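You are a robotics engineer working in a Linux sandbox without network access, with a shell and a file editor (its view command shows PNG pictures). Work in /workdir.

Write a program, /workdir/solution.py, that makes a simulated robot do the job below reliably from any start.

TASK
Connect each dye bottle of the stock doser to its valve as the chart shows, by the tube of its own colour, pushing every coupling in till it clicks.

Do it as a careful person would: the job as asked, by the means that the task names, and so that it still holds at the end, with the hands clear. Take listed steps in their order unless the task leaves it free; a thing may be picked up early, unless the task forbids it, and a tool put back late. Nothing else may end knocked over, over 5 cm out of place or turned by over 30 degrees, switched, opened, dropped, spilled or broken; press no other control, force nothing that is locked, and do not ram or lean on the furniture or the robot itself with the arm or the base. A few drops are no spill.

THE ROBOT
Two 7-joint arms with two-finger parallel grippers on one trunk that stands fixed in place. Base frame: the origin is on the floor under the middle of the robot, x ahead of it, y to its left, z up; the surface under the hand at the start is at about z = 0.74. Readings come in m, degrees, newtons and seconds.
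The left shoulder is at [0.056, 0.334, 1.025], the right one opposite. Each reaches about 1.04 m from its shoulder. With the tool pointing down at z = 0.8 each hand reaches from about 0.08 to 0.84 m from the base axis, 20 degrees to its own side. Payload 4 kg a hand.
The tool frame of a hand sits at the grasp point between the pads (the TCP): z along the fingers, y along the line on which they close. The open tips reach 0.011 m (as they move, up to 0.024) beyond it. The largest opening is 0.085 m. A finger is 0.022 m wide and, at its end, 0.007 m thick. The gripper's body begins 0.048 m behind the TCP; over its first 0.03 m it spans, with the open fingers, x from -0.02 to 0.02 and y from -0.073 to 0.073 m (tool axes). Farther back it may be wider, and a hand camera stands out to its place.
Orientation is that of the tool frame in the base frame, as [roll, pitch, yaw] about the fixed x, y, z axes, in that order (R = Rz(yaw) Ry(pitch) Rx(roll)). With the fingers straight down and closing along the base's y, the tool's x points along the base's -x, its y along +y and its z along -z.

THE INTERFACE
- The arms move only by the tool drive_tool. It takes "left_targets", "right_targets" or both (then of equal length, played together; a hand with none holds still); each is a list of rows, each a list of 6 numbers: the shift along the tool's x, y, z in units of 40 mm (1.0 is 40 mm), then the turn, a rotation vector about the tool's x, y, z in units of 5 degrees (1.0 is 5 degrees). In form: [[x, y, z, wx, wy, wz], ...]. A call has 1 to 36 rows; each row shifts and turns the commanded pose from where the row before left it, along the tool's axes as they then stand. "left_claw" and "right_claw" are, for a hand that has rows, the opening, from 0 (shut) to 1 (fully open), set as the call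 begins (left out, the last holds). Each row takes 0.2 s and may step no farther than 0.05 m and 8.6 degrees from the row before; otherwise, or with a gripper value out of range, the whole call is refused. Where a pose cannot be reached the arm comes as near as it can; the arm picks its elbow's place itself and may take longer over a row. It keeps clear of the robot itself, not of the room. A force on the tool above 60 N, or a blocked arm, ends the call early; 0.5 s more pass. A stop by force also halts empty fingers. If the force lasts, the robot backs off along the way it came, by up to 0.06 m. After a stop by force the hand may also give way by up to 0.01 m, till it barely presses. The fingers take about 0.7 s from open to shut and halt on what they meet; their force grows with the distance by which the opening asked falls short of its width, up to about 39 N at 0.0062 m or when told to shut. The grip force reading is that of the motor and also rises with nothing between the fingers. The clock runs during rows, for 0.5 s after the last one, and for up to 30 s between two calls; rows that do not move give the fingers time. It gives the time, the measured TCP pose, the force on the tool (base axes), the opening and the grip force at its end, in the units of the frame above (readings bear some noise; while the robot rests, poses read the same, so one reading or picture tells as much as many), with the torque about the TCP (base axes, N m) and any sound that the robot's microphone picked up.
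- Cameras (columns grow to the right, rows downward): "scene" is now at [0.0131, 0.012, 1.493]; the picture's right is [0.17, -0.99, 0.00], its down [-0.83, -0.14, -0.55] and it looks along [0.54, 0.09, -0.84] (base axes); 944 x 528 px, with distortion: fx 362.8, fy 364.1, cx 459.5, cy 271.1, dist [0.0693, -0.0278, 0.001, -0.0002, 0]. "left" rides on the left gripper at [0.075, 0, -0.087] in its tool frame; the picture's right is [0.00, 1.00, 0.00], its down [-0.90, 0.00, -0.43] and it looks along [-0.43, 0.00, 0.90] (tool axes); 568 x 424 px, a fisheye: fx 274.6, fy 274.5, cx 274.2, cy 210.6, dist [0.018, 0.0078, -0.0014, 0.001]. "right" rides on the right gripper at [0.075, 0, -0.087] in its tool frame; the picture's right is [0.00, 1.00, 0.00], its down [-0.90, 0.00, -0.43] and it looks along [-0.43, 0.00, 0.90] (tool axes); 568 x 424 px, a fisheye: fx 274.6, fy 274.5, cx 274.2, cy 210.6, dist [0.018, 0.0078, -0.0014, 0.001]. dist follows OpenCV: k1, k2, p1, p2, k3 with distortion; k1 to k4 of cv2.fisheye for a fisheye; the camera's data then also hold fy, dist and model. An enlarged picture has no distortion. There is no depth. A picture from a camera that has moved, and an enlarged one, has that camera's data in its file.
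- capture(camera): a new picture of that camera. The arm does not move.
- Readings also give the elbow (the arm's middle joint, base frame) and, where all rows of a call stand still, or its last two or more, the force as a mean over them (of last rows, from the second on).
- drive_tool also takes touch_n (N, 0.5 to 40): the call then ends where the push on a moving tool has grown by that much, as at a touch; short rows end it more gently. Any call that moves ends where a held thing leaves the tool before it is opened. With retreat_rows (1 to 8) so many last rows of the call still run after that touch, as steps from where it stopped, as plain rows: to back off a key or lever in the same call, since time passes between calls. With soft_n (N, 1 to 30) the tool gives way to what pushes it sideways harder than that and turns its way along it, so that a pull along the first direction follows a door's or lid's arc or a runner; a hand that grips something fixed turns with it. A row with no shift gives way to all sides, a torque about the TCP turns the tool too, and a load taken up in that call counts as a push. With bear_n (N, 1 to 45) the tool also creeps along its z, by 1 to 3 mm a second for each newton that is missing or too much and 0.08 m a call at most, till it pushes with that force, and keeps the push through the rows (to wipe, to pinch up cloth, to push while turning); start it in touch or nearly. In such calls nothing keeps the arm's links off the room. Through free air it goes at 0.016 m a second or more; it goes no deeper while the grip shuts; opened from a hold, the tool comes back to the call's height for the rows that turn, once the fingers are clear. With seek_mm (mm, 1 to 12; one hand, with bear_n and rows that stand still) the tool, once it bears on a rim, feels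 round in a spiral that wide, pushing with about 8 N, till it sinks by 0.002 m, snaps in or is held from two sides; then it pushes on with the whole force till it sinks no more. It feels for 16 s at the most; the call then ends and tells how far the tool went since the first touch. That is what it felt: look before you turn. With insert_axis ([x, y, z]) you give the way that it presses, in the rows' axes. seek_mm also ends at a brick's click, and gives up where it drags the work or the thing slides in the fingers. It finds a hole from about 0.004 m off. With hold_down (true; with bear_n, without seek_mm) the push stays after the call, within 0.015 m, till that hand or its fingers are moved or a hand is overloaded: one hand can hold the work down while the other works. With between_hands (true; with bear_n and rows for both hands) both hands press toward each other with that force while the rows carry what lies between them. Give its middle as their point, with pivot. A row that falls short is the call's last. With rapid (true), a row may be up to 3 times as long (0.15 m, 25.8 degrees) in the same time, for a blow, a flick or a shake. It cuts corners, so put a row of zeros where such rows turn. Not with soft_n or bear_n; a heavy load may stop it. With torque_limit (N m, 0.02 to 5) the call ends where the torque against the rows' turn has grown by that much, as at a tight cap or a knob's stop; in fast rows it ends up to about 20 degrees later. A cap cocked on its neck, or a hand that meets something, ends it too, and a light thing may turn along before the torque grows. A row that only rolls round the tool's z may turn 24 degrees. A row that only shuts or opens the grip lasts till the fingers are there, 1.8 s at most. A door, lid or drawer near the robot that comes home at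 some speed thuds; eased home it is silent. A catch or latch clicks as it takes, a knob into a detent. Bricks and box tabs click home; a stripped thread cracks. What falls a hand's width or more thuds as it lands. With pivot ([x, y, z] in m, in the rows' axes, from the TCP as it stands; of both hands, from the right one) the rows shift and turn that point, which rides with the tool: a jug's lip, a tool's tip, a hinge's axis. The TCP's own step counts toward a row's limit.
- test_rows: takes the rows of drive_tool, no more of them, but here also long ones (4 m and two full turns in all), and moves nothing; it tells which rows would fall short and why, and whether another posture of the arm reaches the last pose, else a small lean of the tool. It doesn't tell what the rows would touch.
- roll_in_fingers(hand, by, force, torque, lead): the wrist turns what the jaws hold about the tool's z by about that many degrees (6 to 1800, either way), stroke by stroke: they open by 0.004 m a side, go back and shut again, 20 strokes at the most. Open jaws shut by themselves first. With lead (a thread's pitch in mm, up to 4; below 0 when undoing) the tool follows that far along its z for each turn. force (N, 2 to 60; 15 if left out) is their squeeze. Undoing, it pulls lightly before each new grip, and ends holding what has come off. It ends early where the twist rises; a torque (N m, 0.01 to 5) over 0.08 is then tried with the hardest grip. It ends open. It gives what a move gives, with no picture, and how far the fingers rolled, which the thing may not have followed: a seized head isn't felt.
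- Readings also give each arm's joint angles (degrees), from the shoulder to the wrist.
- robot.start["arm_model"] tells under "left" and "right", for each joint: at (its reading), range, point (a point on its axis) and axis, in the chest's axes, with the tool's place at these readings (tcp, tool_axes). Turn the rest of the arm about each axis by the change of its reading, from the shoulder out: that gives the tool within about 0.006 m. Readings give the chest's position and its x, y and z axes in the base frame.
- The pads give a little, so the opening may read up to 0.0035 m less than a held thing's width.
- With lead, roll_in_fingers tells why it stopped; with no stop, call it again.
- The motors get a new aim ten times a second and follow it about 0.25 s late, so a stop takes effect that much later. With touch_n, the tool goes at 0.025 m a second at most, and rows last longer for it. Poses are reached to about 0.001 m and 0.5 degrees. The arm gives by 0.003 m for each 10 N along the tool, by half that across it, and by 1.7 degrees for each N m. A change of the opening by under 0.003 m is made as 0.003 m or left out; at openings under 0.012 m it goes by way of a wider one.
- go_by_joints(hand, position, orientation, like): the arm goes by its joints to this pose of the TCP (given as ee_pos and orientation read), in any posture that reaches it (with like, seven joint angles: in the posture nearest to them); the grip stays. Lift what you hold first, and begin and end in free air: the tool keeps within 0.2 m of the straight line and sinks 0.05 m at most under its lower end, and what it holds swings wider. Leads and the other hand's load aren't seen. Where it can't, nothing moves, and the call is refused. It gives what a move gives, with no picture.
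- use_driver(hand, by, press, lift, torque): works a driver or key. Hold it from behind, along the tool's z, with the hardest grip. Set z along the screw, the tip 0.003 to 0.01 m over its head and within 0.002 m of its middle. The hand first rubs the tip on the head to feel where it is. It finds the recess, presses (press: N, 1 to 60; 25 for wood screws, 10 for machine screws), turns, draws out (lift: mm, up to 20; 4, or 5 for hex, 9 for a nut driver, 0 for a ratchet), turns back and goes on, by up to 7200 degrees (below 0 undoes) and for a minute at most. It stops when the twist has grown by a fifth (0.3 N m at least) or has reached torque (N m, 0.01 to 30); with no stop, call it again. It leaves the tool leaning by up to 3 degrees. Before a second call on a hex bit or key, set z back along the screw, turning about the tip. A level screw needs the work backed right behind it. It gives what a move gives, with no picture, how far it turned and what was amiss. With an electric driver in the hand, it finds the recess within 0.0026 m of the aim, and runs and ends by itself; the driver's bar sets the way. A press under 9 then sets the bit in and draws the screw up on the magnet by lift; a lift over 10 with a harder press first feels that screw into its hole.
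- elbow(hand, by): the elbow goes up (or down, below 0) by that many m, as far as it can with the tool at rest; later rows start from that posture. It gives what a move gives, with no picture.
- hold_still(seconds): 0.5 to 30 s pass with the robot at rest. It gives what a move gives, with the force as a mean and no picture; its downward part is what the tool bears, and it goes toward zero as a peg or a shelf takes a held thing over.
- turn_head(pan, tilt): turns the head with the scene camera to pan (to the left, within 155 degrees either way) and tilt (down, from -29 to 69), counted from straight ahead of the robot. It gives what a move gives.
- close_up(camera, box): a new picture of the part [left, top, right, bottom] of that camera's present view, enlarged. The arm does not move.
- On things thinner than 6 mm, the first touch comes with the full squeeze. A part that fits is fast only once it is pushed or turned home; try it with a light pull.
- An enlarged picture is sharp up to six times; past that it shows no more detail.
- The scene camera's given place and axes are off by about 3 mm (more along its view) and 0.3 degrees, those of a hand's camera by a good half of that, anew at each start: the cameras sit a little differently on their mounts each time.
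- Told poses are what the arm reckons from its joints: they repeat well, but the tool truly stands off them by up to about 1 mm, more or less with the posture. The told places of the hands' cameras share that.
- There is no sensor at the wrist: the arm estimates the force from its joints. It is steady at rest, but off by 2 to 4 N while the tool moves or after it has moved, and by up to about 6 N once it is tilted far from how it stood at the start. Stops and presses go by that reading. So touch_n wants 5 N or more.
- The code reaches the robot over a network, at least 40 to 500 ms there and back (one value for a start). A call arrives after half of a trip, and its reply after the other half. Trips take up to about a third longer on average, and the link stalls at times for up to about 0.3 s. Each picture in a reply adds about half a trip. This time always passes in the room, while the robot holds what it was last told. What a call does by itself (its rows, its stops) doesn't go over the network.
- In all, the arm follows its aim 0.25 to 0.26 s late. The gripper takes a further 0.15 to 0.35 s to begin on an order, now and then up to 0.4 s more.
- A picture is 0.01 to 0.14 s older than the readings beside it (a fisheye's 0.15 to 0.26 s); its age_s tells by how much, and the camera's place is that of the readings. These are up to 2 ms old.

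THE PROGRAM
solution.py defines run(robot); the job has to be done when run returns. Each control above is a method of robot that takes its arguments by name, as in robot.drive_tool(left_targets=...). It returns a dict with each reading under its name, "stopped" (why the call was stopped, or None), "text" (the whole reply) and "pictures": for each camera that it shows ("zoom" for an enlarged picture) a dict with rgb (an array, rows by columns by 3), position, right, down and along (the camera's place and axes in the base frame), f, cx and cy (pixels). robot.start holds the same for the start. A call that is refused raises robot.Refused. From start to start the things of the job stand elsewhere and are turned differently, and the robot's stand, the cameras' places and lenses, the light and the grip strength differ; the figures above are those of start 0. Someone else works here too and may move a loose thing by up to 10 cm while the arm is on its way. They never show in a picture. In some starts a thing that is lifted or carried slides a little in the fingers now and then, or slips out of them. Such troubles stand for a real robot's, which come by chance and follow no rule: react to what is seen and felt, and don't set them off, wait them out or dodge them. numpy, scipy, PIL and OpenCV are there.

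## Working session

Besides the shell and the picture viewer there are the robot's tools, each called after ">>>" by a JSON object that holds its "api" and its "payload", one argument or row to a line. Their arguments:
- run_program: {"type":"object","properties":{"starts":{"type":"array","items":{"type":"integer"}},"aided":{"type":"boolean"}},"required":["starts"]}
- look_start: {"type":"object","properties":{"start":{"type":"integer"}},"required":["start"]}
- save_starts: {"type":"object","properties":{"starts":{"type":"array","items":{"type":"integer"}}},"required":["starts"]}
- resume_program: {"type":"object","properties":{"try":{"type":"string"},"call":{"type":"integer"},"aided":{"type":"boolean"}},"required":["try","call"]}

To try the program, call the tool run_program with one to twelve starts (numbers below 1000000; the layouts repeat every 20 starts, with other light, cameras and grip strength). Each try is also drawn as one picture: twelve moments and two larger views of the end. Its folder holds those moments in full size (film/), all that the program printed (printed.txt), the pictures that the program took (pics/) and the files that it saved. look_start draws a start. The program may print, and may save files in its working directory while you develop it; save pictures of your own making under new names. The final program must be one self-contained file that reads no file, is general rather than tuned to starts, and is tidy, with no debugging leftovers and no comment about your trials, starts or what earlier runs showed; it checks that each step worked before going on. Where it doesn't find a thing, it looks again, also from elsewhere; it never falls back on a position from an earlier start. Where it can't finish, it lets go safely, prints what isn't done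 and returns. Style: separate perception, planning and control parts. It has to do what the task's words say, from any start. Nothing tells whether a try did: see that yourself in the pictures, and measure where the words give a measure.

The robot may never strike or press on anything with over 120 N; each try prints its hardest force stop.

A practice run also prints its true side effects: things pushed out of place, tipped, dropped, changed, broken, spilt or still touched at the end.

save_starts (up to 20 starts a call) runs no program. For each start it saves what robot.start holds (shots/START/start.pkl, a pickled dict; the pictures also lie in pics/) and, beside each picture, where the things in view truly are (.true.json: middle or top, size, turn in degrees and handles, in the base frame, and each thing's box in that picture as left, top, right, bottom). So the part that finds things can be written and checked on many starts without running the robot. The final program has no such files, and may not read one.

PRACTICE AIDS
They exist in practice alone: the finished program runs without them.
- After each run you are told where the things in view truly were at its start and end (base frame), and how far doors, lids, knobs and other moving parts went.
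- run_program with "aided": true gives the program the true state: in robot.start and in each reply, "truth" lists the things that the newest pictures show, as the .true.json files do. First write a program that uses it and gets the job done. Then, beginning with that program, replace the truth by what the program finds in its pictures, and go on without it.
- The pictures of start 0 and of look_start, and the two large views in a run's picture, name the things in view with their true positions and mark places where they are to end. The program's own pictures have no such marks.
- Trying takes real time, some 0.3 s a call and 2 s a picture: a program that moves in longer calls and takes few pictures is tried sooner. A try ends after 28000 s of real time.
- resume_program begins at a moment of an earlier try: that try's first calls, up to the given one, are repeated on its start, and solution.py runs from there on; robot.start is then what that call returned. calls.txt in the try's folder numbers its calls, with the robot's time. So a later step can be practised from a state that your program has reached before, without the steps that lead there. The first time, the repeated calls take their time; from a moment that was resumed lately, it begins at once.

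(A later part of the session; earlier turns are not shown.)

```bash
cd /workdir && cat src/a_head.py src/e_plan.py
```

```text
"""Connect each dye bottle of the stock doser to its valve, as the chart shows.

Perception finds the doser, the chart, the couplings and the tubes in the pictures.
Planning picks grasps, places and paths.  Control moves the arms and checks each step.
Lengths are in metres, angles in degrees.
"""
from collections import Counter
from dataclasses import dataclass, replace

import cv2
import numpy as np
from scipy import ndimage
from scipy.optimize import least_squares
from scipy.spatial.transform import Rotation

UP = np.array([0.0, 0.0, 1.0])
TABLE_Z = 0.74
SIDES = {"left": 1, "right": -1}
COLOURS = ("red", "yellow", "blue", "black")

# The doser, in its own frame: to the left along its face, out from its face, up from the table.
BOTTLE_SLOTS = (0.210, 0.158, 0.106, 0.054)
VALVE_SLOTS = (-0.0655, -0.1135, -0.1615, -0.2095)
SLOTS = BOTTLE_SLOTS + VALVE_SLOTS
SOCKET_HEIGHT = 0.033
DOSER_BOXES = (
    ((-0.030, -0.120, 0.0), (0.240, 0.0, 0.068)),
    ((0.025, -0.115, 0.0), (0.240, -0.050, 0.146)),
    ((-0.240, -0.120, 0.0), (-0.028, 0.0, 0.092)),
    ((-0.230, -0.105, 0.0), (-0.045, -0.050, 0.116)),
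    ((-0.300, -0.400, 0.0), (0.300, -0.130, 0.290)),
)

# A coupling, measured along its axis from the middle of its body toward the pin.
BODY_RADIUS = 0.0085
FERRULE_RADIUS = 0.004
PIN_RADIUS = 0.003
FERRULE_END = -0.0215
BODY_REAR = -0.0135
BODY_FRONT = 0.0165
PIN_TIP = 0.0445
TUBE_RADIUS = 0.0025
TUBE_LENGTH = 0.53

# The gripper, in its tool frame, at narrow openings.
FULL_OPENING = 0.085
USUAL_OPENING = 0.030
FINGER_TIP = 0.024
PAD_HALF_WIDTH = 0.011
PAD_THICKNESS = 0.0075
BACKING_THICKNESS = 0.014
BACKING_SETBACK = 0.006


class Trouble(Exception):
    """A step did not work out."""


def unit(heading):
    """The level unit vector of a heading."""
    angle = np.radians(heading)
    return np.stack([np.cos(angle), np.sin(angle), np.zeros_like(angle)], -1)


def wrap(angle):
    return (angle + 180.0) % 360.0 - 180.0


def heading_of(vector):
    return float(np.degrees(np.arctan2(vector[1], vector[0])))


def level_distance(one, other):
    return np.linalg.norm(np.asarray(one)[..., :2] - np.asarray(other)[..., :2], axis=-1)


def grid(*axes):
    """All combinations of the given values, one in each row."""
    return np.stack(np.meshgrid(*axes, indexing="ij"), -1).reshape(-1, len(axes))


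def span(low, high, step):
    return np.linspace(low, high, int(round((high - low) / step)) + 1)


def ramp(value, low, high):
    return np.clip((value - low) / (high - low), 0, 1).astype(np.float32)


def climb(score, start, steps, rounds=4):
    """Maximise a vectorised score on ever finer grids round the best point so far."""
    best, steps = np.array(start, float), np.array(steps, float)
    offsets = grid(*[np.arange(-2.0, 3.0)] * len(best))
    for _ in range(rounds):
        trials = best + offsets * steps
        values = score(trials)
        best, steps = trials[np.argmax(values)], steps / 2
    return best, float(values.max())


@dataclass(frozen=True)
class Pose:
    """A hand: its TCP, the heading of a held pin, and the fingers' lean toward that heading."""
    position: np.ndarray
    heading: float
    lean: float = 0.0

    @property
    def axes(self):
        turn = Rotation.from_euler("yz", (-self.lean, self.heading), degrees=True)
        return turn.as_matrix() * (-1, 1, -1)

    def world(self, local):
        return self.position + np.asarray(local) @ self.axes.T

    def moved(self, by):
        return replace(self, position=self.position + by)

    def raised_to(self, height):
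        return self.moved((height - self.position[2]) * UP)


@dataclass(frozen=True)
class Hold:
    """How a coupling sits in a hand: its middle in the tool frame, and the lean that levels it."""
    offset: np.ndarray
    lean: float

    def pose_for(self, centre, heading):
        """The hand's pose that puts the coupling level at this place."""
        pose = Pose(np.asarray(centre), heading, self.lean)
        return pose.moved(-pose.axes @ self.offset)

    def corrected(self, ahead, dip):
        """The hold of a coupling that lies farther ahead and is tipped on an edge of its body."""
        rise = BODY_FRONT * abs(np.sin(np.radians(dip)))
        shift = np.array([ahead, 0.0, rise]) @ Pose(np.zeros(3), 0.0, self.lean).axes
        return Hold(self.offset + shift, self.lean + dip)


# ----------------------------------------------------------------------------------------------
# Planning
# ----------------------------------------------------------------------------------------------

HOVER_Z = TABLE_Z + 0.125
CARRY_Z = TABLE_Z + 0.095
DRAG_Z = TABLE_Z + 0.05
GRIP_LEAN = 12.0
VIEW_GAP = 0.028
AIM_GAP = 0.010
ENTERED_GAP = -0.008
SEATED_GAP = BODY_FRONT - PIN_TIP
CLEAN_COST = 1.0
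SIDING = VALVE_SLOTS[-1] - 0.09
PARKED_JOINTS = [-62.0, 30.0, -70.0, 98.0, 28.0, 76.0, 125.0]

FINGERS = np.concatenate([grid([-x, 0.0, x], span(-y, y, 0.012), [z]) for x, y, z in (
    (0.011, 0.023, 0.024), (0.011, 0.029, 0.017), (0.011, 0.032, 0.0), (0.016, 0.047, -0.024),
    (0.020, 0.060, -0.048), (0.020, 0.071, -0.076))])
WRIST = np.concatenate([0.045 * unit(np.arange(0.0, 360.0, 30.0)) + z * UP
                        for z in (-0.076, -0.11, -0.15, -0.2, -0.25)])
CAMERA = np.r_[grid([0.055, 0.10], [-0.02, 0.0, 0.02], [-0.068, -0.115]),
               grid([0.08], [-0.048, 0.0, 0.048], [-0.15, -0.19])]
GRIPPER = np.concatenate([FINGERS, WRIST, CAMERA])


def parking(hand):
    """Where a hand waits, out of the head camera's view of the work."""
    return Pose(np.array([0.40, 0.48 * SIDES[hand], 1.02]), 45.0 * SIDES[hand])


def sweep(poses, step, turn):
    """Evenly spaced poses that lead from the first pose through all the others."""
    path = []
    for start, end in zip(poses, poses[1:]):
        shift = end.position - start.position
        swing = np.array([end.heading - start.heading, end.lean - start.lean])
        count = int(max(np.linalg.norm(shift) / step, np.linalg.norm(swing) / turn)) + 1
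        path += [Pose(start.position + shift * share, start.heading + swing[0] * share,
                      start.lean + swing[1] * share) for share in np.arange(1, count + 1) / count]
    return path


def clear_of(doser, plugged, poses, margin=0.006):
    """Whether the gripper keeps off the doser and the plugged couplings along these poses."""
    local = doser.local(np.concatenate([pose.world(GRIPPER)
                                        for pose in poses[:1] + sweep(poses, 0.01, 6.0)]))
    return not any(((local > np.subtract(low, margin)) & (local < np.add(high, margin))).all(1).any()
                   for low, high in (*DOSER_BOXES, *map(plug_box, plugged)))


@dataclass(frozen=True)
class Style:
    """A way to take a lying coupling.  Only a level grip on the body serves to plug it in."""
    along: float
    width: float
    lean: float
    tip_height: float
    penalty: float

    def pose(self, coupling, heading, aside=0.0):
        pose = Pose(coupling.at(self.along, aside), heading, self.lean)
        rise = (self.tip_height + PAD_HALF_WIDTH * np.sin(np.radians(self.lean))
                - BODY_RADIUS) / np.cos(np.radians(self.lean))
        return pose.moved(-pose.axes[:, 2] * (FINGER_TIP + rise))


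BY_BODY = Style(0.0, 2 * BODY_RADIUS, GRIP_LEAN, 0.0008, 0.0)
BY_SHOULDERS = Style(0.001, 2 * BODY_RADIUS, 0.0, 0.0055, 1.5)
BY_PIN = Style(0.033, 2 * PIN_RADIUS, 0.0, 0.005, 2.0)


@dataclass(frozen=True)
class Grasp:
    """A style, how far aside and how wide the fingers go down, and how much is in their way."""
    style: Style
    aside: float
    opening: float
    cost: float


def best_grasp(style, coupling, couplings, view, tubes):
    """The grasp of a style that keeps the fingers clearest of all couplings and tubes."""
    step = 0.0005
    along, across = style.along + span(-0.012, 0.012, 0.002), span(-0.05, 0.05, step)
    points = coupling.at(*grid(along, across).T)
    tops = np.max([other.top(points) for other in couplings]
                  + [0.0055 * view.read(tubes, points)], 0).reshape(len(along), -1)

    def overlap(inner, side, margin):
        """The area (square mm) in which a finger, grown by a margin, would land on something."""
        depth = side * (across - inner)
        under = np.select([depth < -margin, depth < PAD_THICKNESS + margin,
                           depth < BACKING_THICKNESS + margin],
                          [1.0, style.tip_height, style.tip_height + BACKING_SETBACK], 1.0)
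        return float(ramp(tops - under, 0.0, 0.002).sum())

    def finger(side):
        rooms = span(0.0015, 0.0075, step)
        inners = side * (style.width / 2 + rooms)
        costs = [0.1 * overlap(inner, side, 0.0) + 0.004 * overlap(inner, side, 0.002)
                 + 0.001 * overlap(inner, side, 0.004) + 2 * abs(room - 0.0065)
                 for inner, room in zip(inners, rooms)]
        return inners[np.argmin(costs)], min(costs)

    (left, left_cost), (right, right_cost) = finger(1), finger(-1)
    return Grasp(style, (left + right) / 2, max(left - right, 0.012), left_cost + right_cost)


def socket_pose(doser, slot, hold, gap):
    """The hand's pose that holds the pin's tip this far before a socket."""
    return hold.pose_for(doser.socket(slot, PIN_TIP + gap), doser.heading)


def gap_from(mouth, pose):
    """How far a hand stands back from the pose that has the pin's tip at a socket's mouth."""
    return (mouth.position - pose.position) @ unit(mouth.heading)


def hold_at(pose, coupling):
    """How a lying coupling sits in a hand that has shut on it at this pose."""
    return Hold((coupling.centre - pose.position) @ pose.axes * (1, 0, 1), pose.lean)


def carry_path(doser, plugged, start, end):
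    """A path over the table between two low poses that keeps off the doser, or None."""
    height = CARRY_Z if plugged or abs(end.heading - start.heading) > 45 else DRAG_Z
    lifted, above = start.raised_to(height), end.raised_to(height)
    for out in (0.0, 0.04, 0.08):
        via = [lifted.moved(out * doser.axes[1]), above.moved(out * doser.axes[1])] if out else []
        if clear_of(doser, plugged, [start, lifted, *via, above, end]):
            return [lifted, *via, above, end]
    return None


def hand_choices(coupling, toward):
    """Hands, each with the wrist's heading for a coupling, likeliest first."""
    choices = [(abs(heading) + 150 * (hand != ("left" if toward[1] > 0 else "right")), hand, heading)
               for hand, side in SIDES.items()
               for heading in wrap(coupling.heading) + np.array([-360.0, 0.0, 360.0])
               if -120 < side * heading < 275]
    return [(hand, heading) for _, hand, heading in sorted(choices)]


def slot_for(coupling, scene, slots):
    """The socket for a loose coupling, so that its tube unfolds with no curl in it."""
    bottle, valve = slots
    if bottle in scene.plugged or valve in scene.plugged:
        return valve if bottle in scene.plugged else bottle
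    trace = scene.traces[coupling]
    if len(trace) > 60:
        ways = np.diff(trace, axis=0)
        turning = np.unwrap(np.arctan2(ways[:, 1], ways[:, 0]))
        if abs(turning[-1] - turning[0]) > 1.5:
            return bottle if turning[-1] > turning[0] else valve
    partner = scene.partner(coupling)
    return valve if partner and coupling.local(partner.centre)[1] > 0 else bottle


@dataclass(frozen=True)
class Step:
    """Something to do with a coupling: "plug" it into a slot, "push" it on, or "draw" it aside."""
    kind: str
    coupling: Coupling
    slot: float

    @property
    def key(self):
        return self.kind, self.coupling.colour, self.slot


def tube_order(scene, doser):
    """The colours with loose ends: a begun tube, those on the left, then those on the right.

    A connected tube arches over the table, so on each side those nearest the doser go first.
    """
    def rank(colour):
        left, out, _ = np.mean([doser.local(end.centre) for end in scene.loose
                                if end.colour == colour], 0)
        return all(end.colour != colour for end in scene.plugged.values()), left < 0.1, out

    return sorted({end.colour for end in scene.loose}, key=rank)


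def outer_first(ends, scene, doser):
    """A tube's loose ends, beginning with the one that lies away from the nearest other tube's."""
    others = [end for end in scene.loose if end not in ends] or ends
    nearest = min(others, key=lambda other: level_distance(other.centre, ends[0].centre))
    return sorted(ends, key=lambda end: -abs((end.centre - nearest.centre) @ doser.axes[1]))


def next_steps(scene, doser, links, clicked, tries):
    """What can be done next, best first; a step that was tried before falls behind.

    Tubes that wait their turn with their ends before the sockets are first drawn aside, so that
    no connected tube comes to lie on those ends.
    """
    steps = [(-20, Step("push", coupling, slot)) for slot, coupling in scene.plugged.items()
             if slot not in clicked and slot in links[coupling.colour]]
    for turn, colour in enumerate(tube_order(scene, doser)):
        ends = sorted((end for end in scene.loose if end.colour == colour),
                      key=lambda end: doser.local(end.centre)[1])
        steps += [(4 * turn + index, Step("plug", end, slot_for(end, scene, links[colour])))
                  for index, end in enumerate(ends)]
        in_way = [end for end in ends if doser.local(end.centre)[0] > SIDING + 0.07
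                  and abs(wrap(end.heading - doser.heading + 90)) < 60]
        if turn and len(ends) == 2 and in_way:
            steps += [(turn - 10 + index / 2, Step("draw", end, None))
                      for index, end in enumerate(outer_first(in_way, scene, doser))]
    costs = [cost + (6 if step.kind != "plug" else 1.5) * tries[step.key] for cost, step in steps]
    return [steps[index][1] for index in np.argsort(costs)]


def siding_for(coupling, scene, doser):
    """Where a coupling is drawn to: along the table past the last valve, and off its partner."""
    way = unit(-90.0)
    place = coupling.centre + way * (SIDING - doser.local(coupling.centre)[0]) / (way @ doser.axes[0])
    apart = coupling.centre[0] - scene.partner(coupling).centre[0]
    return place + (np.sign(apart) * np.clip(0.065 - abs(apart), 0.0, 0.03), 0.0, 0.0)


def known_table(scene, doser):
    """An outline round the doser's foot and the couplings, drawn out along the table's length."""
    points = np.r_[[coupling.centre for coupling in scene.loose], doser.corners(DOSER_BOXES[0]),
                   doser.corners(DOSER_BOXES[2])]
    beyond = np.c_[points[:, 0], np.full(len(points), doser.y + SIDING - 0.12)]
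    return cv2.convexHull(np.float32(np.r_[points[:, :2], beyond]))


def resting_places(coupling, scene, doser, table, near, headings):
    """Places where a coupling can be laid down with room for the fingers, best first."""
    view = scene.view
    taken = view.tubes(scene.loose) | ~view.valid
    own = scene.traces.get(coupling, np.zeros((0, 3)))[:24]
    for point in own:
        taken &= level_distance(view.points, point) > 0.005
    for other in scene.loose:
        if other is not coupling:
            taken |= other.top(view.points) > 0
    room = np.float32(ndimage.distance_transform_edt(~taken) * view.step)
    spots = doser.world(grid(span(-0.4, 0.3, 0.008), span(0.06, 0.45, 0.008), [BODY_RADIUS]))
    inside = np.array([cv2.pointPolygonTest(table, tuple(map(float, spot[:2])), True)
                       for spot in spots])
    spots, inside = spots[inside > 0], inside[inside > 0]
    partner, places = scene.partner(coupling), []
    for heading, heading_cost in headings:
        def room_at(*alongs):
            return np.min([view.read(room, spots + along * unit(heading)) for along in alongs], 0)

        costs = (level_distance(spots, near) + heading_cost
                 + 0.2 * ramp(room_at(-0.008, 0.008), 0.036, 0.02)
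                 + 0.3 * ramp(room_at(-0.008, 0.008), 0.024, 0.008)
                 + 0.05 * ramp(room_at(-0.03, 0.025, 0.04), 0.015, 0.003)
                 + 0.05 * ramp(inside, 0.03, 0.0))
        if partner:
            apart = level_distance(spots, partner.centre)
            costs += 0.1 * ramp(apart, 0.07, 0.03) + 10 * np.maximum(apart - 0.85 * TUBE_LENGTH, 0)
        places += [(cost, replace(coupling, centre=spot, heading=heading))
                   for cost, spot in zip(costs, spots)]
    return [place for _, place in sorted(places, key=lambda item: item[0])]
```

```bash
cd /workdir && cat src/f_ctl.py src/g_job.py
```

```text
# ----------------------------------------------------------------------------------------------
# Control
# ----------------------------------------------------------------------------------------------

class Arms:
    """Moves the hands along poses, and keeps the latest readings."""

    def __init__(self, robot):
        self.robot, self.reading = robot, robot.start
        self.headings = dict.fromkeys(SIDES, 0.0)

    def axes(self, hand):
        return Rotation.from_euler("xyz", self.reading[f"{hand}_orientation"],
                                   degrees=True).as_matrix()

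    def pose(self, hand):
        axes, last = self.axes(hand), self.headings[hand]
        heading = last + wrap(heading_of(axes[:, 1]) - 90 - last)
        lean = np.degrees(np.arctan2(axes[:, 2] @ unit(heading), -axes[2, 2]))
        return Pose(np.array(self.reading[f"{hand}_ee_pos"], float), heading, float(lean))

    def width(self, hand):
        return self.reading[f"{hand}_width"]

    def holds(self, hand):
        return self.reading[f"{hand}_grip_force"] > 8 and self.width(hand) > 0.002

    def force(self, hand):
        return np.array(self.reading[f"{hand}_contact_force"], float)

    def _rows(self, hand, path, most_turn=8.0):
        position, axes, rows = self.pose(hand).position, self.axes(hand), []
        for pose in path:
            turn = Rotation.from_matrix(axes.T @ pose.axes).as_rotvec(degrees=True)
            parts = int(np.linalg.norm(turn) / most_turn) + 1
            rows.append(np.r_[(pose.position - position) @ axes / 0.04, turn / parts / 5].tolist())
            rows += [[0.0, 0.0, 0.0, *rows[-1][3:]]] * (parts - 1)
            position, axes = pose.position, pose.axes
        return rows

    def drive(self, hand, rows, opening=None, **options):
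        if opening is not None:
            options[f"{hand}_claw"] = float(opening / FULL_OPENING)
        self.reading = self.robot.drive_tool(**{f"{hand}_targets": rows}, **options)
        return self.reading

    def reaches(self, hand, poses):
        rows = self._rows(hand, sweep([self.pose(hand), *poses], 0.25, 45.0), 180.0)
        return "every row is in reach" in self.robot.test_rows(**{f"{hand}_targets": rows})["text"]

    def go(self, hand, *poses, step=0.035, turn=6.5, opening=None, **options):
        """Move through the poses until something stops the hand; gives the last reply."""
        path = sweep([self.pose(hand), *poses], step, turn)
        for first in range(0, len(path), 24):
            part = path[first:first + 24]
            reply = self.drive(hand, self._rows(hand, part)[:36], opening, **options)
            self.headings[hand] = (self.headings[hand] + part[-1].heading) / 2
            self.headings[hand] = self.pose(hand).heading
            if reply["stopped"]:
                break
        return reply

    def move(self, hand, *poses, **options):
        """Move through the poses in free air, and check that the hand arrived."""
        for path in (poses, poses[-1:]):
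            stopped = self.go(hand, *path, **options)["stopped"]
            if stopped:
                raise Trouble(f"the {hand} arm was stopped: {stopped}")
            now = self.pose(hand)
            if (np.linalg.norm(now.position - poses[-1].position) < 0.002
                    and abs(now.heading - poses[-1].heading) < 1.0):
                return
        if np.linalg.norm(now.position - poses[-1].position) > 0.008:
            raise Trouble(f"the {hand} hand did not reach its goal")

    def grip(self, hand, opening):
        self.drive(hand, [[0.0] * 6] * 2, opening)

    def nudge(self, hand, shift):
        """Shift the commanded pose by one short row."""
        return self.drive(hand, [np.r_[shift @ self.axes(hand) / 0.04, 0, 0, 0].tolist()])

    def feel_for_hole(self, hand, way):
        self.drive(hand, [[0.0] * 6], bear_n=10, seek_mm=6,
                   insert_axis=(way @ self.axes(hand)).tolist())

    def settle(self, hand):
        """Bring a hand that is high in free air to its waiting place, with the elbow out."""
        goal = parking(hand)
        orientation = Rotation.from_matrix(goal.axes).as_euler("xyz", degrees=True)
        self.reading = self.robot.go_by_joints(hand=hand, position=goal.position.tolist(),
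                                               orientation=orientation.tolist(), like=PARKED_JOINTS)
        self.headings[hand] = goal.heading

    def park(self, hand):
        pose, goal = self.pose(hand), parking(hand)
        self.go(hand, pose.raised_to(max(pose.position[2], HOVER_Z + 0.06)), goal)
        if self.pose(hand).position[2] < HOVER_Z + 0.05:
            raise Trouble(f"the {hand} hand cannot be raised")
        if (np.abs(np.subtract(self.reading[f"{hand}_joint angles"], PARKED_JOINTS)).max() > 60
                or level_distance(self.pose(hand).position, goal.position) > 0.02):
            self.settle(hand)


class Eyes:
    """Takes pictures, and corrects the cameras' told places."""

    def __init__(self, robot, arms):
        self.robot, self.arms = robot, arms
        self.offsets = {camera: np.zeros(3) for camera in ("scene", *SIDES)}
        self.overview = None

    def _picture(self, camera, data):
        axes = np.eye(3) if camera == "scene" else self.arms.axes(camera)
        return Picture(data, axes @ self.offsets[camera])

    def look(self, camera):
        return self._picture(camera, self.robot.capture(camera=camera)["pictures"][camera])

    def zoom(self, camera, box):
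        return self._picture(camera, self.robot.close_up(camera=camera, box=box)["pictures"]["zoom"])

    def turn_head(self, pan, tilt):
        self.arms.reading = self.robot.turn_head(pan=pan, tilt=tilt)
        self.overview = self.look("scene")

    def zoom_scene(self, points):
        return self.zoom("scene", self.overview.box(points))

    def zoom_fingers(self, hand, box=(194, 200, 354, 360)):
        """A picture along the fingers, by which the hand's camera is also centred anew."""
        picture, pose = self.zoom(hand, list(box)), self.arms.pose(hand)
        aside = camera_aside(picture, pose)
        self.offsets[hand][1] += aside
        picture.position += aside * pose.axes[:, 1]
        return picture


class Job:
    """Plugs in one coupling after another, and looks the table over before each."""
    ROUNDS = 24
    SNAG_FORCE = 14
    PUSH_FORCE = 38

    def __init__(self, robot):
        self.arms = Arms(robot)
        self.eyes = Eyes(robot, self.arms)
        self.doser = self.table = self.scene = self.held = None
        self.links, self.clicked, self.tries = {}, {}, Counter()

    def run(self):
        for hand in SIDES:
            self.arms.settle(hand)
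        self.find_doser()
        self.measure_doser()
        self.survey()
        for _ in range(self.ROUNDS):
            if not self.missing() or not self.work():
                return
            self.survey()

    def missing(self):
        """What is still to be plugged in."""
        if not self.links:
            return ["all tubes"]
        return [f"the {colour} tube at its {end}" for colour, slots in self.links.items()
                for end, slot in zip(("bottle", "valve"), slots) if slot not in self.clicked]

    # Looking

    def find_doser(self):
        """Find the doser with the head camera, and read which sockets belong together."""
        for pan, tilt in ((-4, 54), (-25, 48), (20, 48), (0, 38), (-50, 50), (45, 50)):
            self.eyes.turn_head(pan, tilt)
            for guess in guess_dosers(self.eyes.overview)[:3]:
                picture = self.eyes.zoom_scene(guess.world(
                    [(left, *rest) for left in (-0.27, 0.27) for rest in ((0, 0), (-0.26, 0.26))]))
                doser, count = fit_doser([picture], guess, SLOTS, 0.012)
                if count < 4:
                    continue
                slots, chart = read_sockets(picture, doser), read_chart(picture, doser)
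                links = {colour: (slots.get(colour), slots.get(chart.get(colour)))
                         for colour in COLOURS}
                if {slot for pair in links.values() for slot in pair} == set(SLOTS):
                    self.doser, self.links = doser, links
                    return
        raise Trouble("the doser and its chart were not found")

    def measure_doser(self):
        """Look at the sockets from close by, and line the head camera up with the hands."""
        pictures = []
        for hand, slots in (("left", BOTTLE_SLOTS), ("right", VALVE_SLOTS)):
            middle, heading = np.mean(slots), self.doser.heading
            self.arms.move(hand, Pose(self.doser.world((middle, 0.13, 0.16)), heading),
                           opening=USUAL_OPENING)
            pictures.append(self.eyes.zoom_fingers(hand, (164, 170, 384, 330)))
            self.arms.park(hand)
        doser, count = fit_doser(pictures, self.doser, SLOTS, 0.016)
        if count >= 2:
            self.eyes.offsets["scene"] += (doser.x - self.doser.x, doser.y - self.doser.y, 0)
            self.doser = doser

    def survey(self):
        picture = self.eyes.zoom_scene(self.doser.world(
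            [(0.33, 0, 0.06), (-0.42, 0, 0.06), (0.33, 0.38, 0), (-0.42, 0.34, 0)]))
        hands = [self.arms.pose(hand).world(GRIPPER) for hand in SIDES]
        self.scene = read_scene(picture, self.doser, self.clicked, hands)
        self.clicked = {slot: colour for slot, colour in self.clicked.items()
                        if slot in self.scene.plugged}
        if self.table is None:
            self.table = known_table(self.scene, self.doser)

    def look_down(self, hand, coupling):
        """The coupling under a hovering hand, seen from close by, and the ways to take it."""
        pose = self.arms.pose(hand)
        view = TableView(self.eyes.look(hand), coupling.centre, 0.09, 0.0005,
                         [pose.world(FINGERS)] + doser_blockers(self.doser, self.scene.plugged))
        couplings = [found for colour in COLOURS for found in view.couplings(colour, 2)]
        same = [found for found in couplings if found.colour == coupling.colour
                and level_distance(found.centre, coupling.centre) < 0.014
                and abs(wrap(found.heading - coupling.heading)) < 25]
        if not same:
            raise Trouble(f"the {coupling.colour} coupling is not where it was seen")
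        found = min(same, key=lambda other: level_distance(other.centre, coupling.centre))
        tubes = view.tubes(couplings)
        return found, [best_grasp(style, found, couplings, view, tubes)
                       for style in (BY_BODY, BY_SHOULDERS, BY_PIN)]

    # Deciding

    def work(self):
        """Do the best step that a hand can get at; False if there is none."""
        for step in next_steps(self.scene, self.doser, self.links, self.clicked, self.tries):
            choice = self.choose_hand(step)
            if choice is None:
                continue
            self.tries[step.key] += 1
            try:
                self.do(step, *choice)
            except Trouble as trouble:
                print(f"Trying again: {trouble}.")
                self.let_go(choice[0])
            self.arms.park(choice[0])
            return True
        return False

    def choose_hand(self, step):
        """A hand and heading to take a coupling with, and whether it gets to the goal too."""
        doser, coupling = self.doser, step.coupling
        goal = (siding_for(coupling, self.scene, doser) if step.kind == "draw"
                else doser.socket(step.slot))
        for direct in (True, False):
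            for hand, heading in hand_choices(coupling, (coupling.centre + goal) / 2):
                grasp = BY_BODY.pose(coupling, heading)
                path = [grasp.raised_to(HOVER_Z),
                        replace(grasp, heading=heading + 5 * np.sign(heading))]
                if not clear_of(doser, set(self.scene.plugged) - {step.slot}, [path[0], grasp]):
                    continue
                if direct and step.kind == "draw":
                    path.append(grasp.moved(goal - coupling.centre))
                elif direct:
                    hold = hold_at(grasp, coupling)
                    path += [socket_pose(doser, step.slot, hold, VIEW_GAP).raised_to(CARRY_Z),
                             socket_pose(doser, step.slot, hold, SEATED_GAP - 0.025)]
                if self.arms.reaches(hand, path):
                    return hand, heading, direct
        return None

    def do(self, step, hand, heading, direct):
        """Pick a coupling up, and plug it in or lay it where that will go better."""
        seen, doser = step.coupling, self.doser
        self.arms.move(hand, BY_BODY.pose(seen, heading).raised_to(HOVER_Z), opening=USUAL_OPENING)
        if step.kind == "push":
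            self.push_on(hand, seen, step.slot)
            return
        coupling, grasps = self.look_down(hand, seen)
        heading += wrap(coupling.heading - heading)
        crowded = grasps[0].cost > CLEAN_COST
        grasp = (min(grasps, key=lambda item: item.cost + item.style.penalty) if crowded
                 else grasps[0])
        hold = self.pick(hand, coupling, heading, grasp)
        self.held = seen, hold, heading
        if step.kind == "draw":
            self.lay_down(hand, siding_for(seen, self.scene, doser),
                          [(heading + wrap(-90 - heading), 0.0)])
        elif not direct:
            side = np.sign(heading - doser.heading)
            self.lay_down(hand, (coupling.centre + doser.socket(step.slot, 0.15)) / 2,
                          [(doser.heading + side * turn, 0.0) for turn in (20, 45)])
        elif grasp.style is BY_BODY:
            self.plug_in(hand, coupling.colour, step.slot, hold)
        else:
            self.lay_down(hand, coupling.centre, [(heading, 0.0)])

    # Acting

    def pick(self, hand, coupling, heading, grasp):
        """Shut the fingers on a coupling; gives how it sits in them."""
        arms, style = self.arms, grasp.style
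        pose = style.pose(coupling, heading, grasp.aside)
        arms.move(hand, pose.moved(0.035 * UP), opening=grasp.opening)
        arms.move(hand, pose.moved(0.02 * UP))
        arms.go(hand, pose, step=0.003, touch_n=7)
        if arms.pose(hand).position[2] > pose.position[2] + 0.0025:
            raise Trouble(f"the fingers landed on something beside the {coupling.colour} coupling")
        arms.grip(hand, 0.0)
        if not style.width - 0.0035 < arms.width(hand) < style.width + 0.0012:
            raise Trouble(f"the fingers did not shut cleanly on the {coupling.colour} coupling")
        return hold_at(arms.pose(hand), coupling)

    def carry(self, hand, goal):
        path = carry_path(self.doser, self.scene.plugged, self.arms.pose(hand), goal)
        if path is None:
            raise Trouble("there is no clear way past the doser")
        width = self.arms.width(hand)
        self.arms.move(hand, *path, step=0.03, turn=5.0, touch_n=self.SNAG_FORCE)
        if self.arms.width(hand) < width - 0.003:
            raise Trouble("a coupling slipped out of the fingers")

    def lay_down(self, hand, near, headings):
        """Lay the held coupling on a free part of the table near a point, and let go."""
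        arms, refused = self.arms, []
        coupling, hold, _ = self.held
        for place in resting_places(coupling, self.scene, self.doser, self.table, near, headings):
            if any(level_distance(place.centre, other) < 0.03 for other in refused):
                continue
            pose = hold.pose_for(place.centre, place.heading)
            path = carry_path(self.doser, self.scene.plugged, arms.pose(hand), pose)
            if path and arms.reaches(hand, path):
                self.carry(hand, pose.moved(0.012 * UP))
                if not arms.go(hand, pose.moved(-0.008 * UP), step=0.002, touch_n=6)["stopped"]:
                    raise Trouble("no table was felt under the coupling")
                self.release(hand)
                return
            refused.append(place.centre)
        raise Trouble(f"there is no place to lay the {coupling.colour} coupling")

    def release(self, hand):
        self.arms.grip(hand, self.arms.width(hand) + 0.01)
        self.held = None

    def let_go(self, hand):
        """After a mishap, put down what the hand holds: where it lay, or else right below."""
        arms = self.arms
        if self.held and arms.holds(hand):
            coupling, _, heading = self.held
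            try:
                self.lay_down(hand, coupling.centre, [(heading, 0.0)])
                return
            except Trouble:
                arms.go(hand, arms.pose(hand).raised_to(TABLE_Z + FINGER_TIP + 0.003),
                        step=0.003, touch_n=7)
        self.release(hand)

    def check_hold(self, hand, hold, colour):
        picture = self.eyes.zoom_fingers(hand)
        return picture, read_hold(picture, self.arms.pose(hand), hold, colour)

    def plug_in(self, hand, colour, slot, grasped):
        """Carry the held coupling to its socket, push it home and let go."""
        arms = self.arms
        _, (ahead, dip, _) = self.check_hold(hand, grasped, colour)
        hold = grasped.corrected(0.0, dip if abs(dip) > 4 else 0.0)
        self.carry(hand, socket_pose(self.doser, slot, hold, VIEW_GAP))
        picture, (ahead_now, dip_now, _) = self.check_hold(hand, grasped, colour)
        if abs(ahead_now - ahead) > 0.002 or abs(dip_now - dip) > 4:
            raise Trouble(f"the {colour} coupling slid in the fingers")
        doser, _ = fit_doser([picture], self.doser, [slot], 0.008)
        arms.move(hand, socket_pose(doser, slot, hold, AIM_GAP), step=0.009)
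        rest = arms.force(hand)
        if arms.go(hand, socket_pose(doser, slot, hold, ENTERED_GAP), step=0.002,
                   touch_n=10)["stopped"]:
            arms.feel_for_hole(hand, unit(doser.heading))
        if not self.push_home(hand, socket_pose(doser, slot, hold, 0.0), rest):
            if arms.go(hand, socket_pose(doser, slot, hold, VIEW_GAP), step=0.003,
                       touch_n=self.SNAG_FORCE)["stopped"]:
                self.release(hand)
            raise Trouble(f"the {colour} coupling did not click")
        self.clicked[slot] = colour
        self.release(hand)

    def push_on(self, hand, coupling, slot):
        """Take hold of a coupling that stands in its socket, and see that it is home."""
        arms = self.arms
        coupling = replace(coupling, centre=coupling.at(-0.006))
        grasped = self.pick(hand, coupling, coupling.heading, Grasp(BY_BODY, 0.0, 0.027, 0.0))
        _, (ahead, _, _) = self.check_hold(hand, grasped, coupling.colour)
        mouth = socket_pose(self.doser, slot, grasped.corrected(ahead, 0.0), 0.0)
        pushed = self.push_home(hand, mouth, arms.force(hand))
        if pushed or gap_from(mouth, arms.pose(hand)) < SEATED_GAP + 0.005:
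            self.clicked[slot] = coupling.colour
        self.release(hand)

    def push_home(self, hand, mouth, rest):
        """Push along the pin until the coupling clicks; tells whether it did.

        `mouth` is the hand's pose with the pin's tip at the socket, `rest` the force in free air.
        """
        arms, ahead = self.arms, unit(mouth.heading)
        for _ in range(20):
            reply = arms.nudge(hand, 0.003 * ahead)
            push, gap = (rest - arms.force(hand)) @ ahead, gap_from(mouth, arms.pose(hand))
            clicked = "snap" in reply["text"] or "click" in reply["text"]
            if (clicked or reply["stopped"] or gap < SEATED_GAP - 0.01
                    or push > (self.PUSH_FORCE if gap < ENTERED_GAP else self.SNAG_FORCE)):
                break
        arms.nudge(hand, -0.0004 * max(push, 0.0) * ahead)
        return clicked


def run(robot):
    job = Job(robot)
    try:
        job.run()
    except (Trouble, robot.Refused) as trouble:
        print(f"Stopped: {trouble}.")
    missing = job.missing()
    print(f"Not done: {', '.join(missing)}." if missing else "All four tubes are connected.")
```

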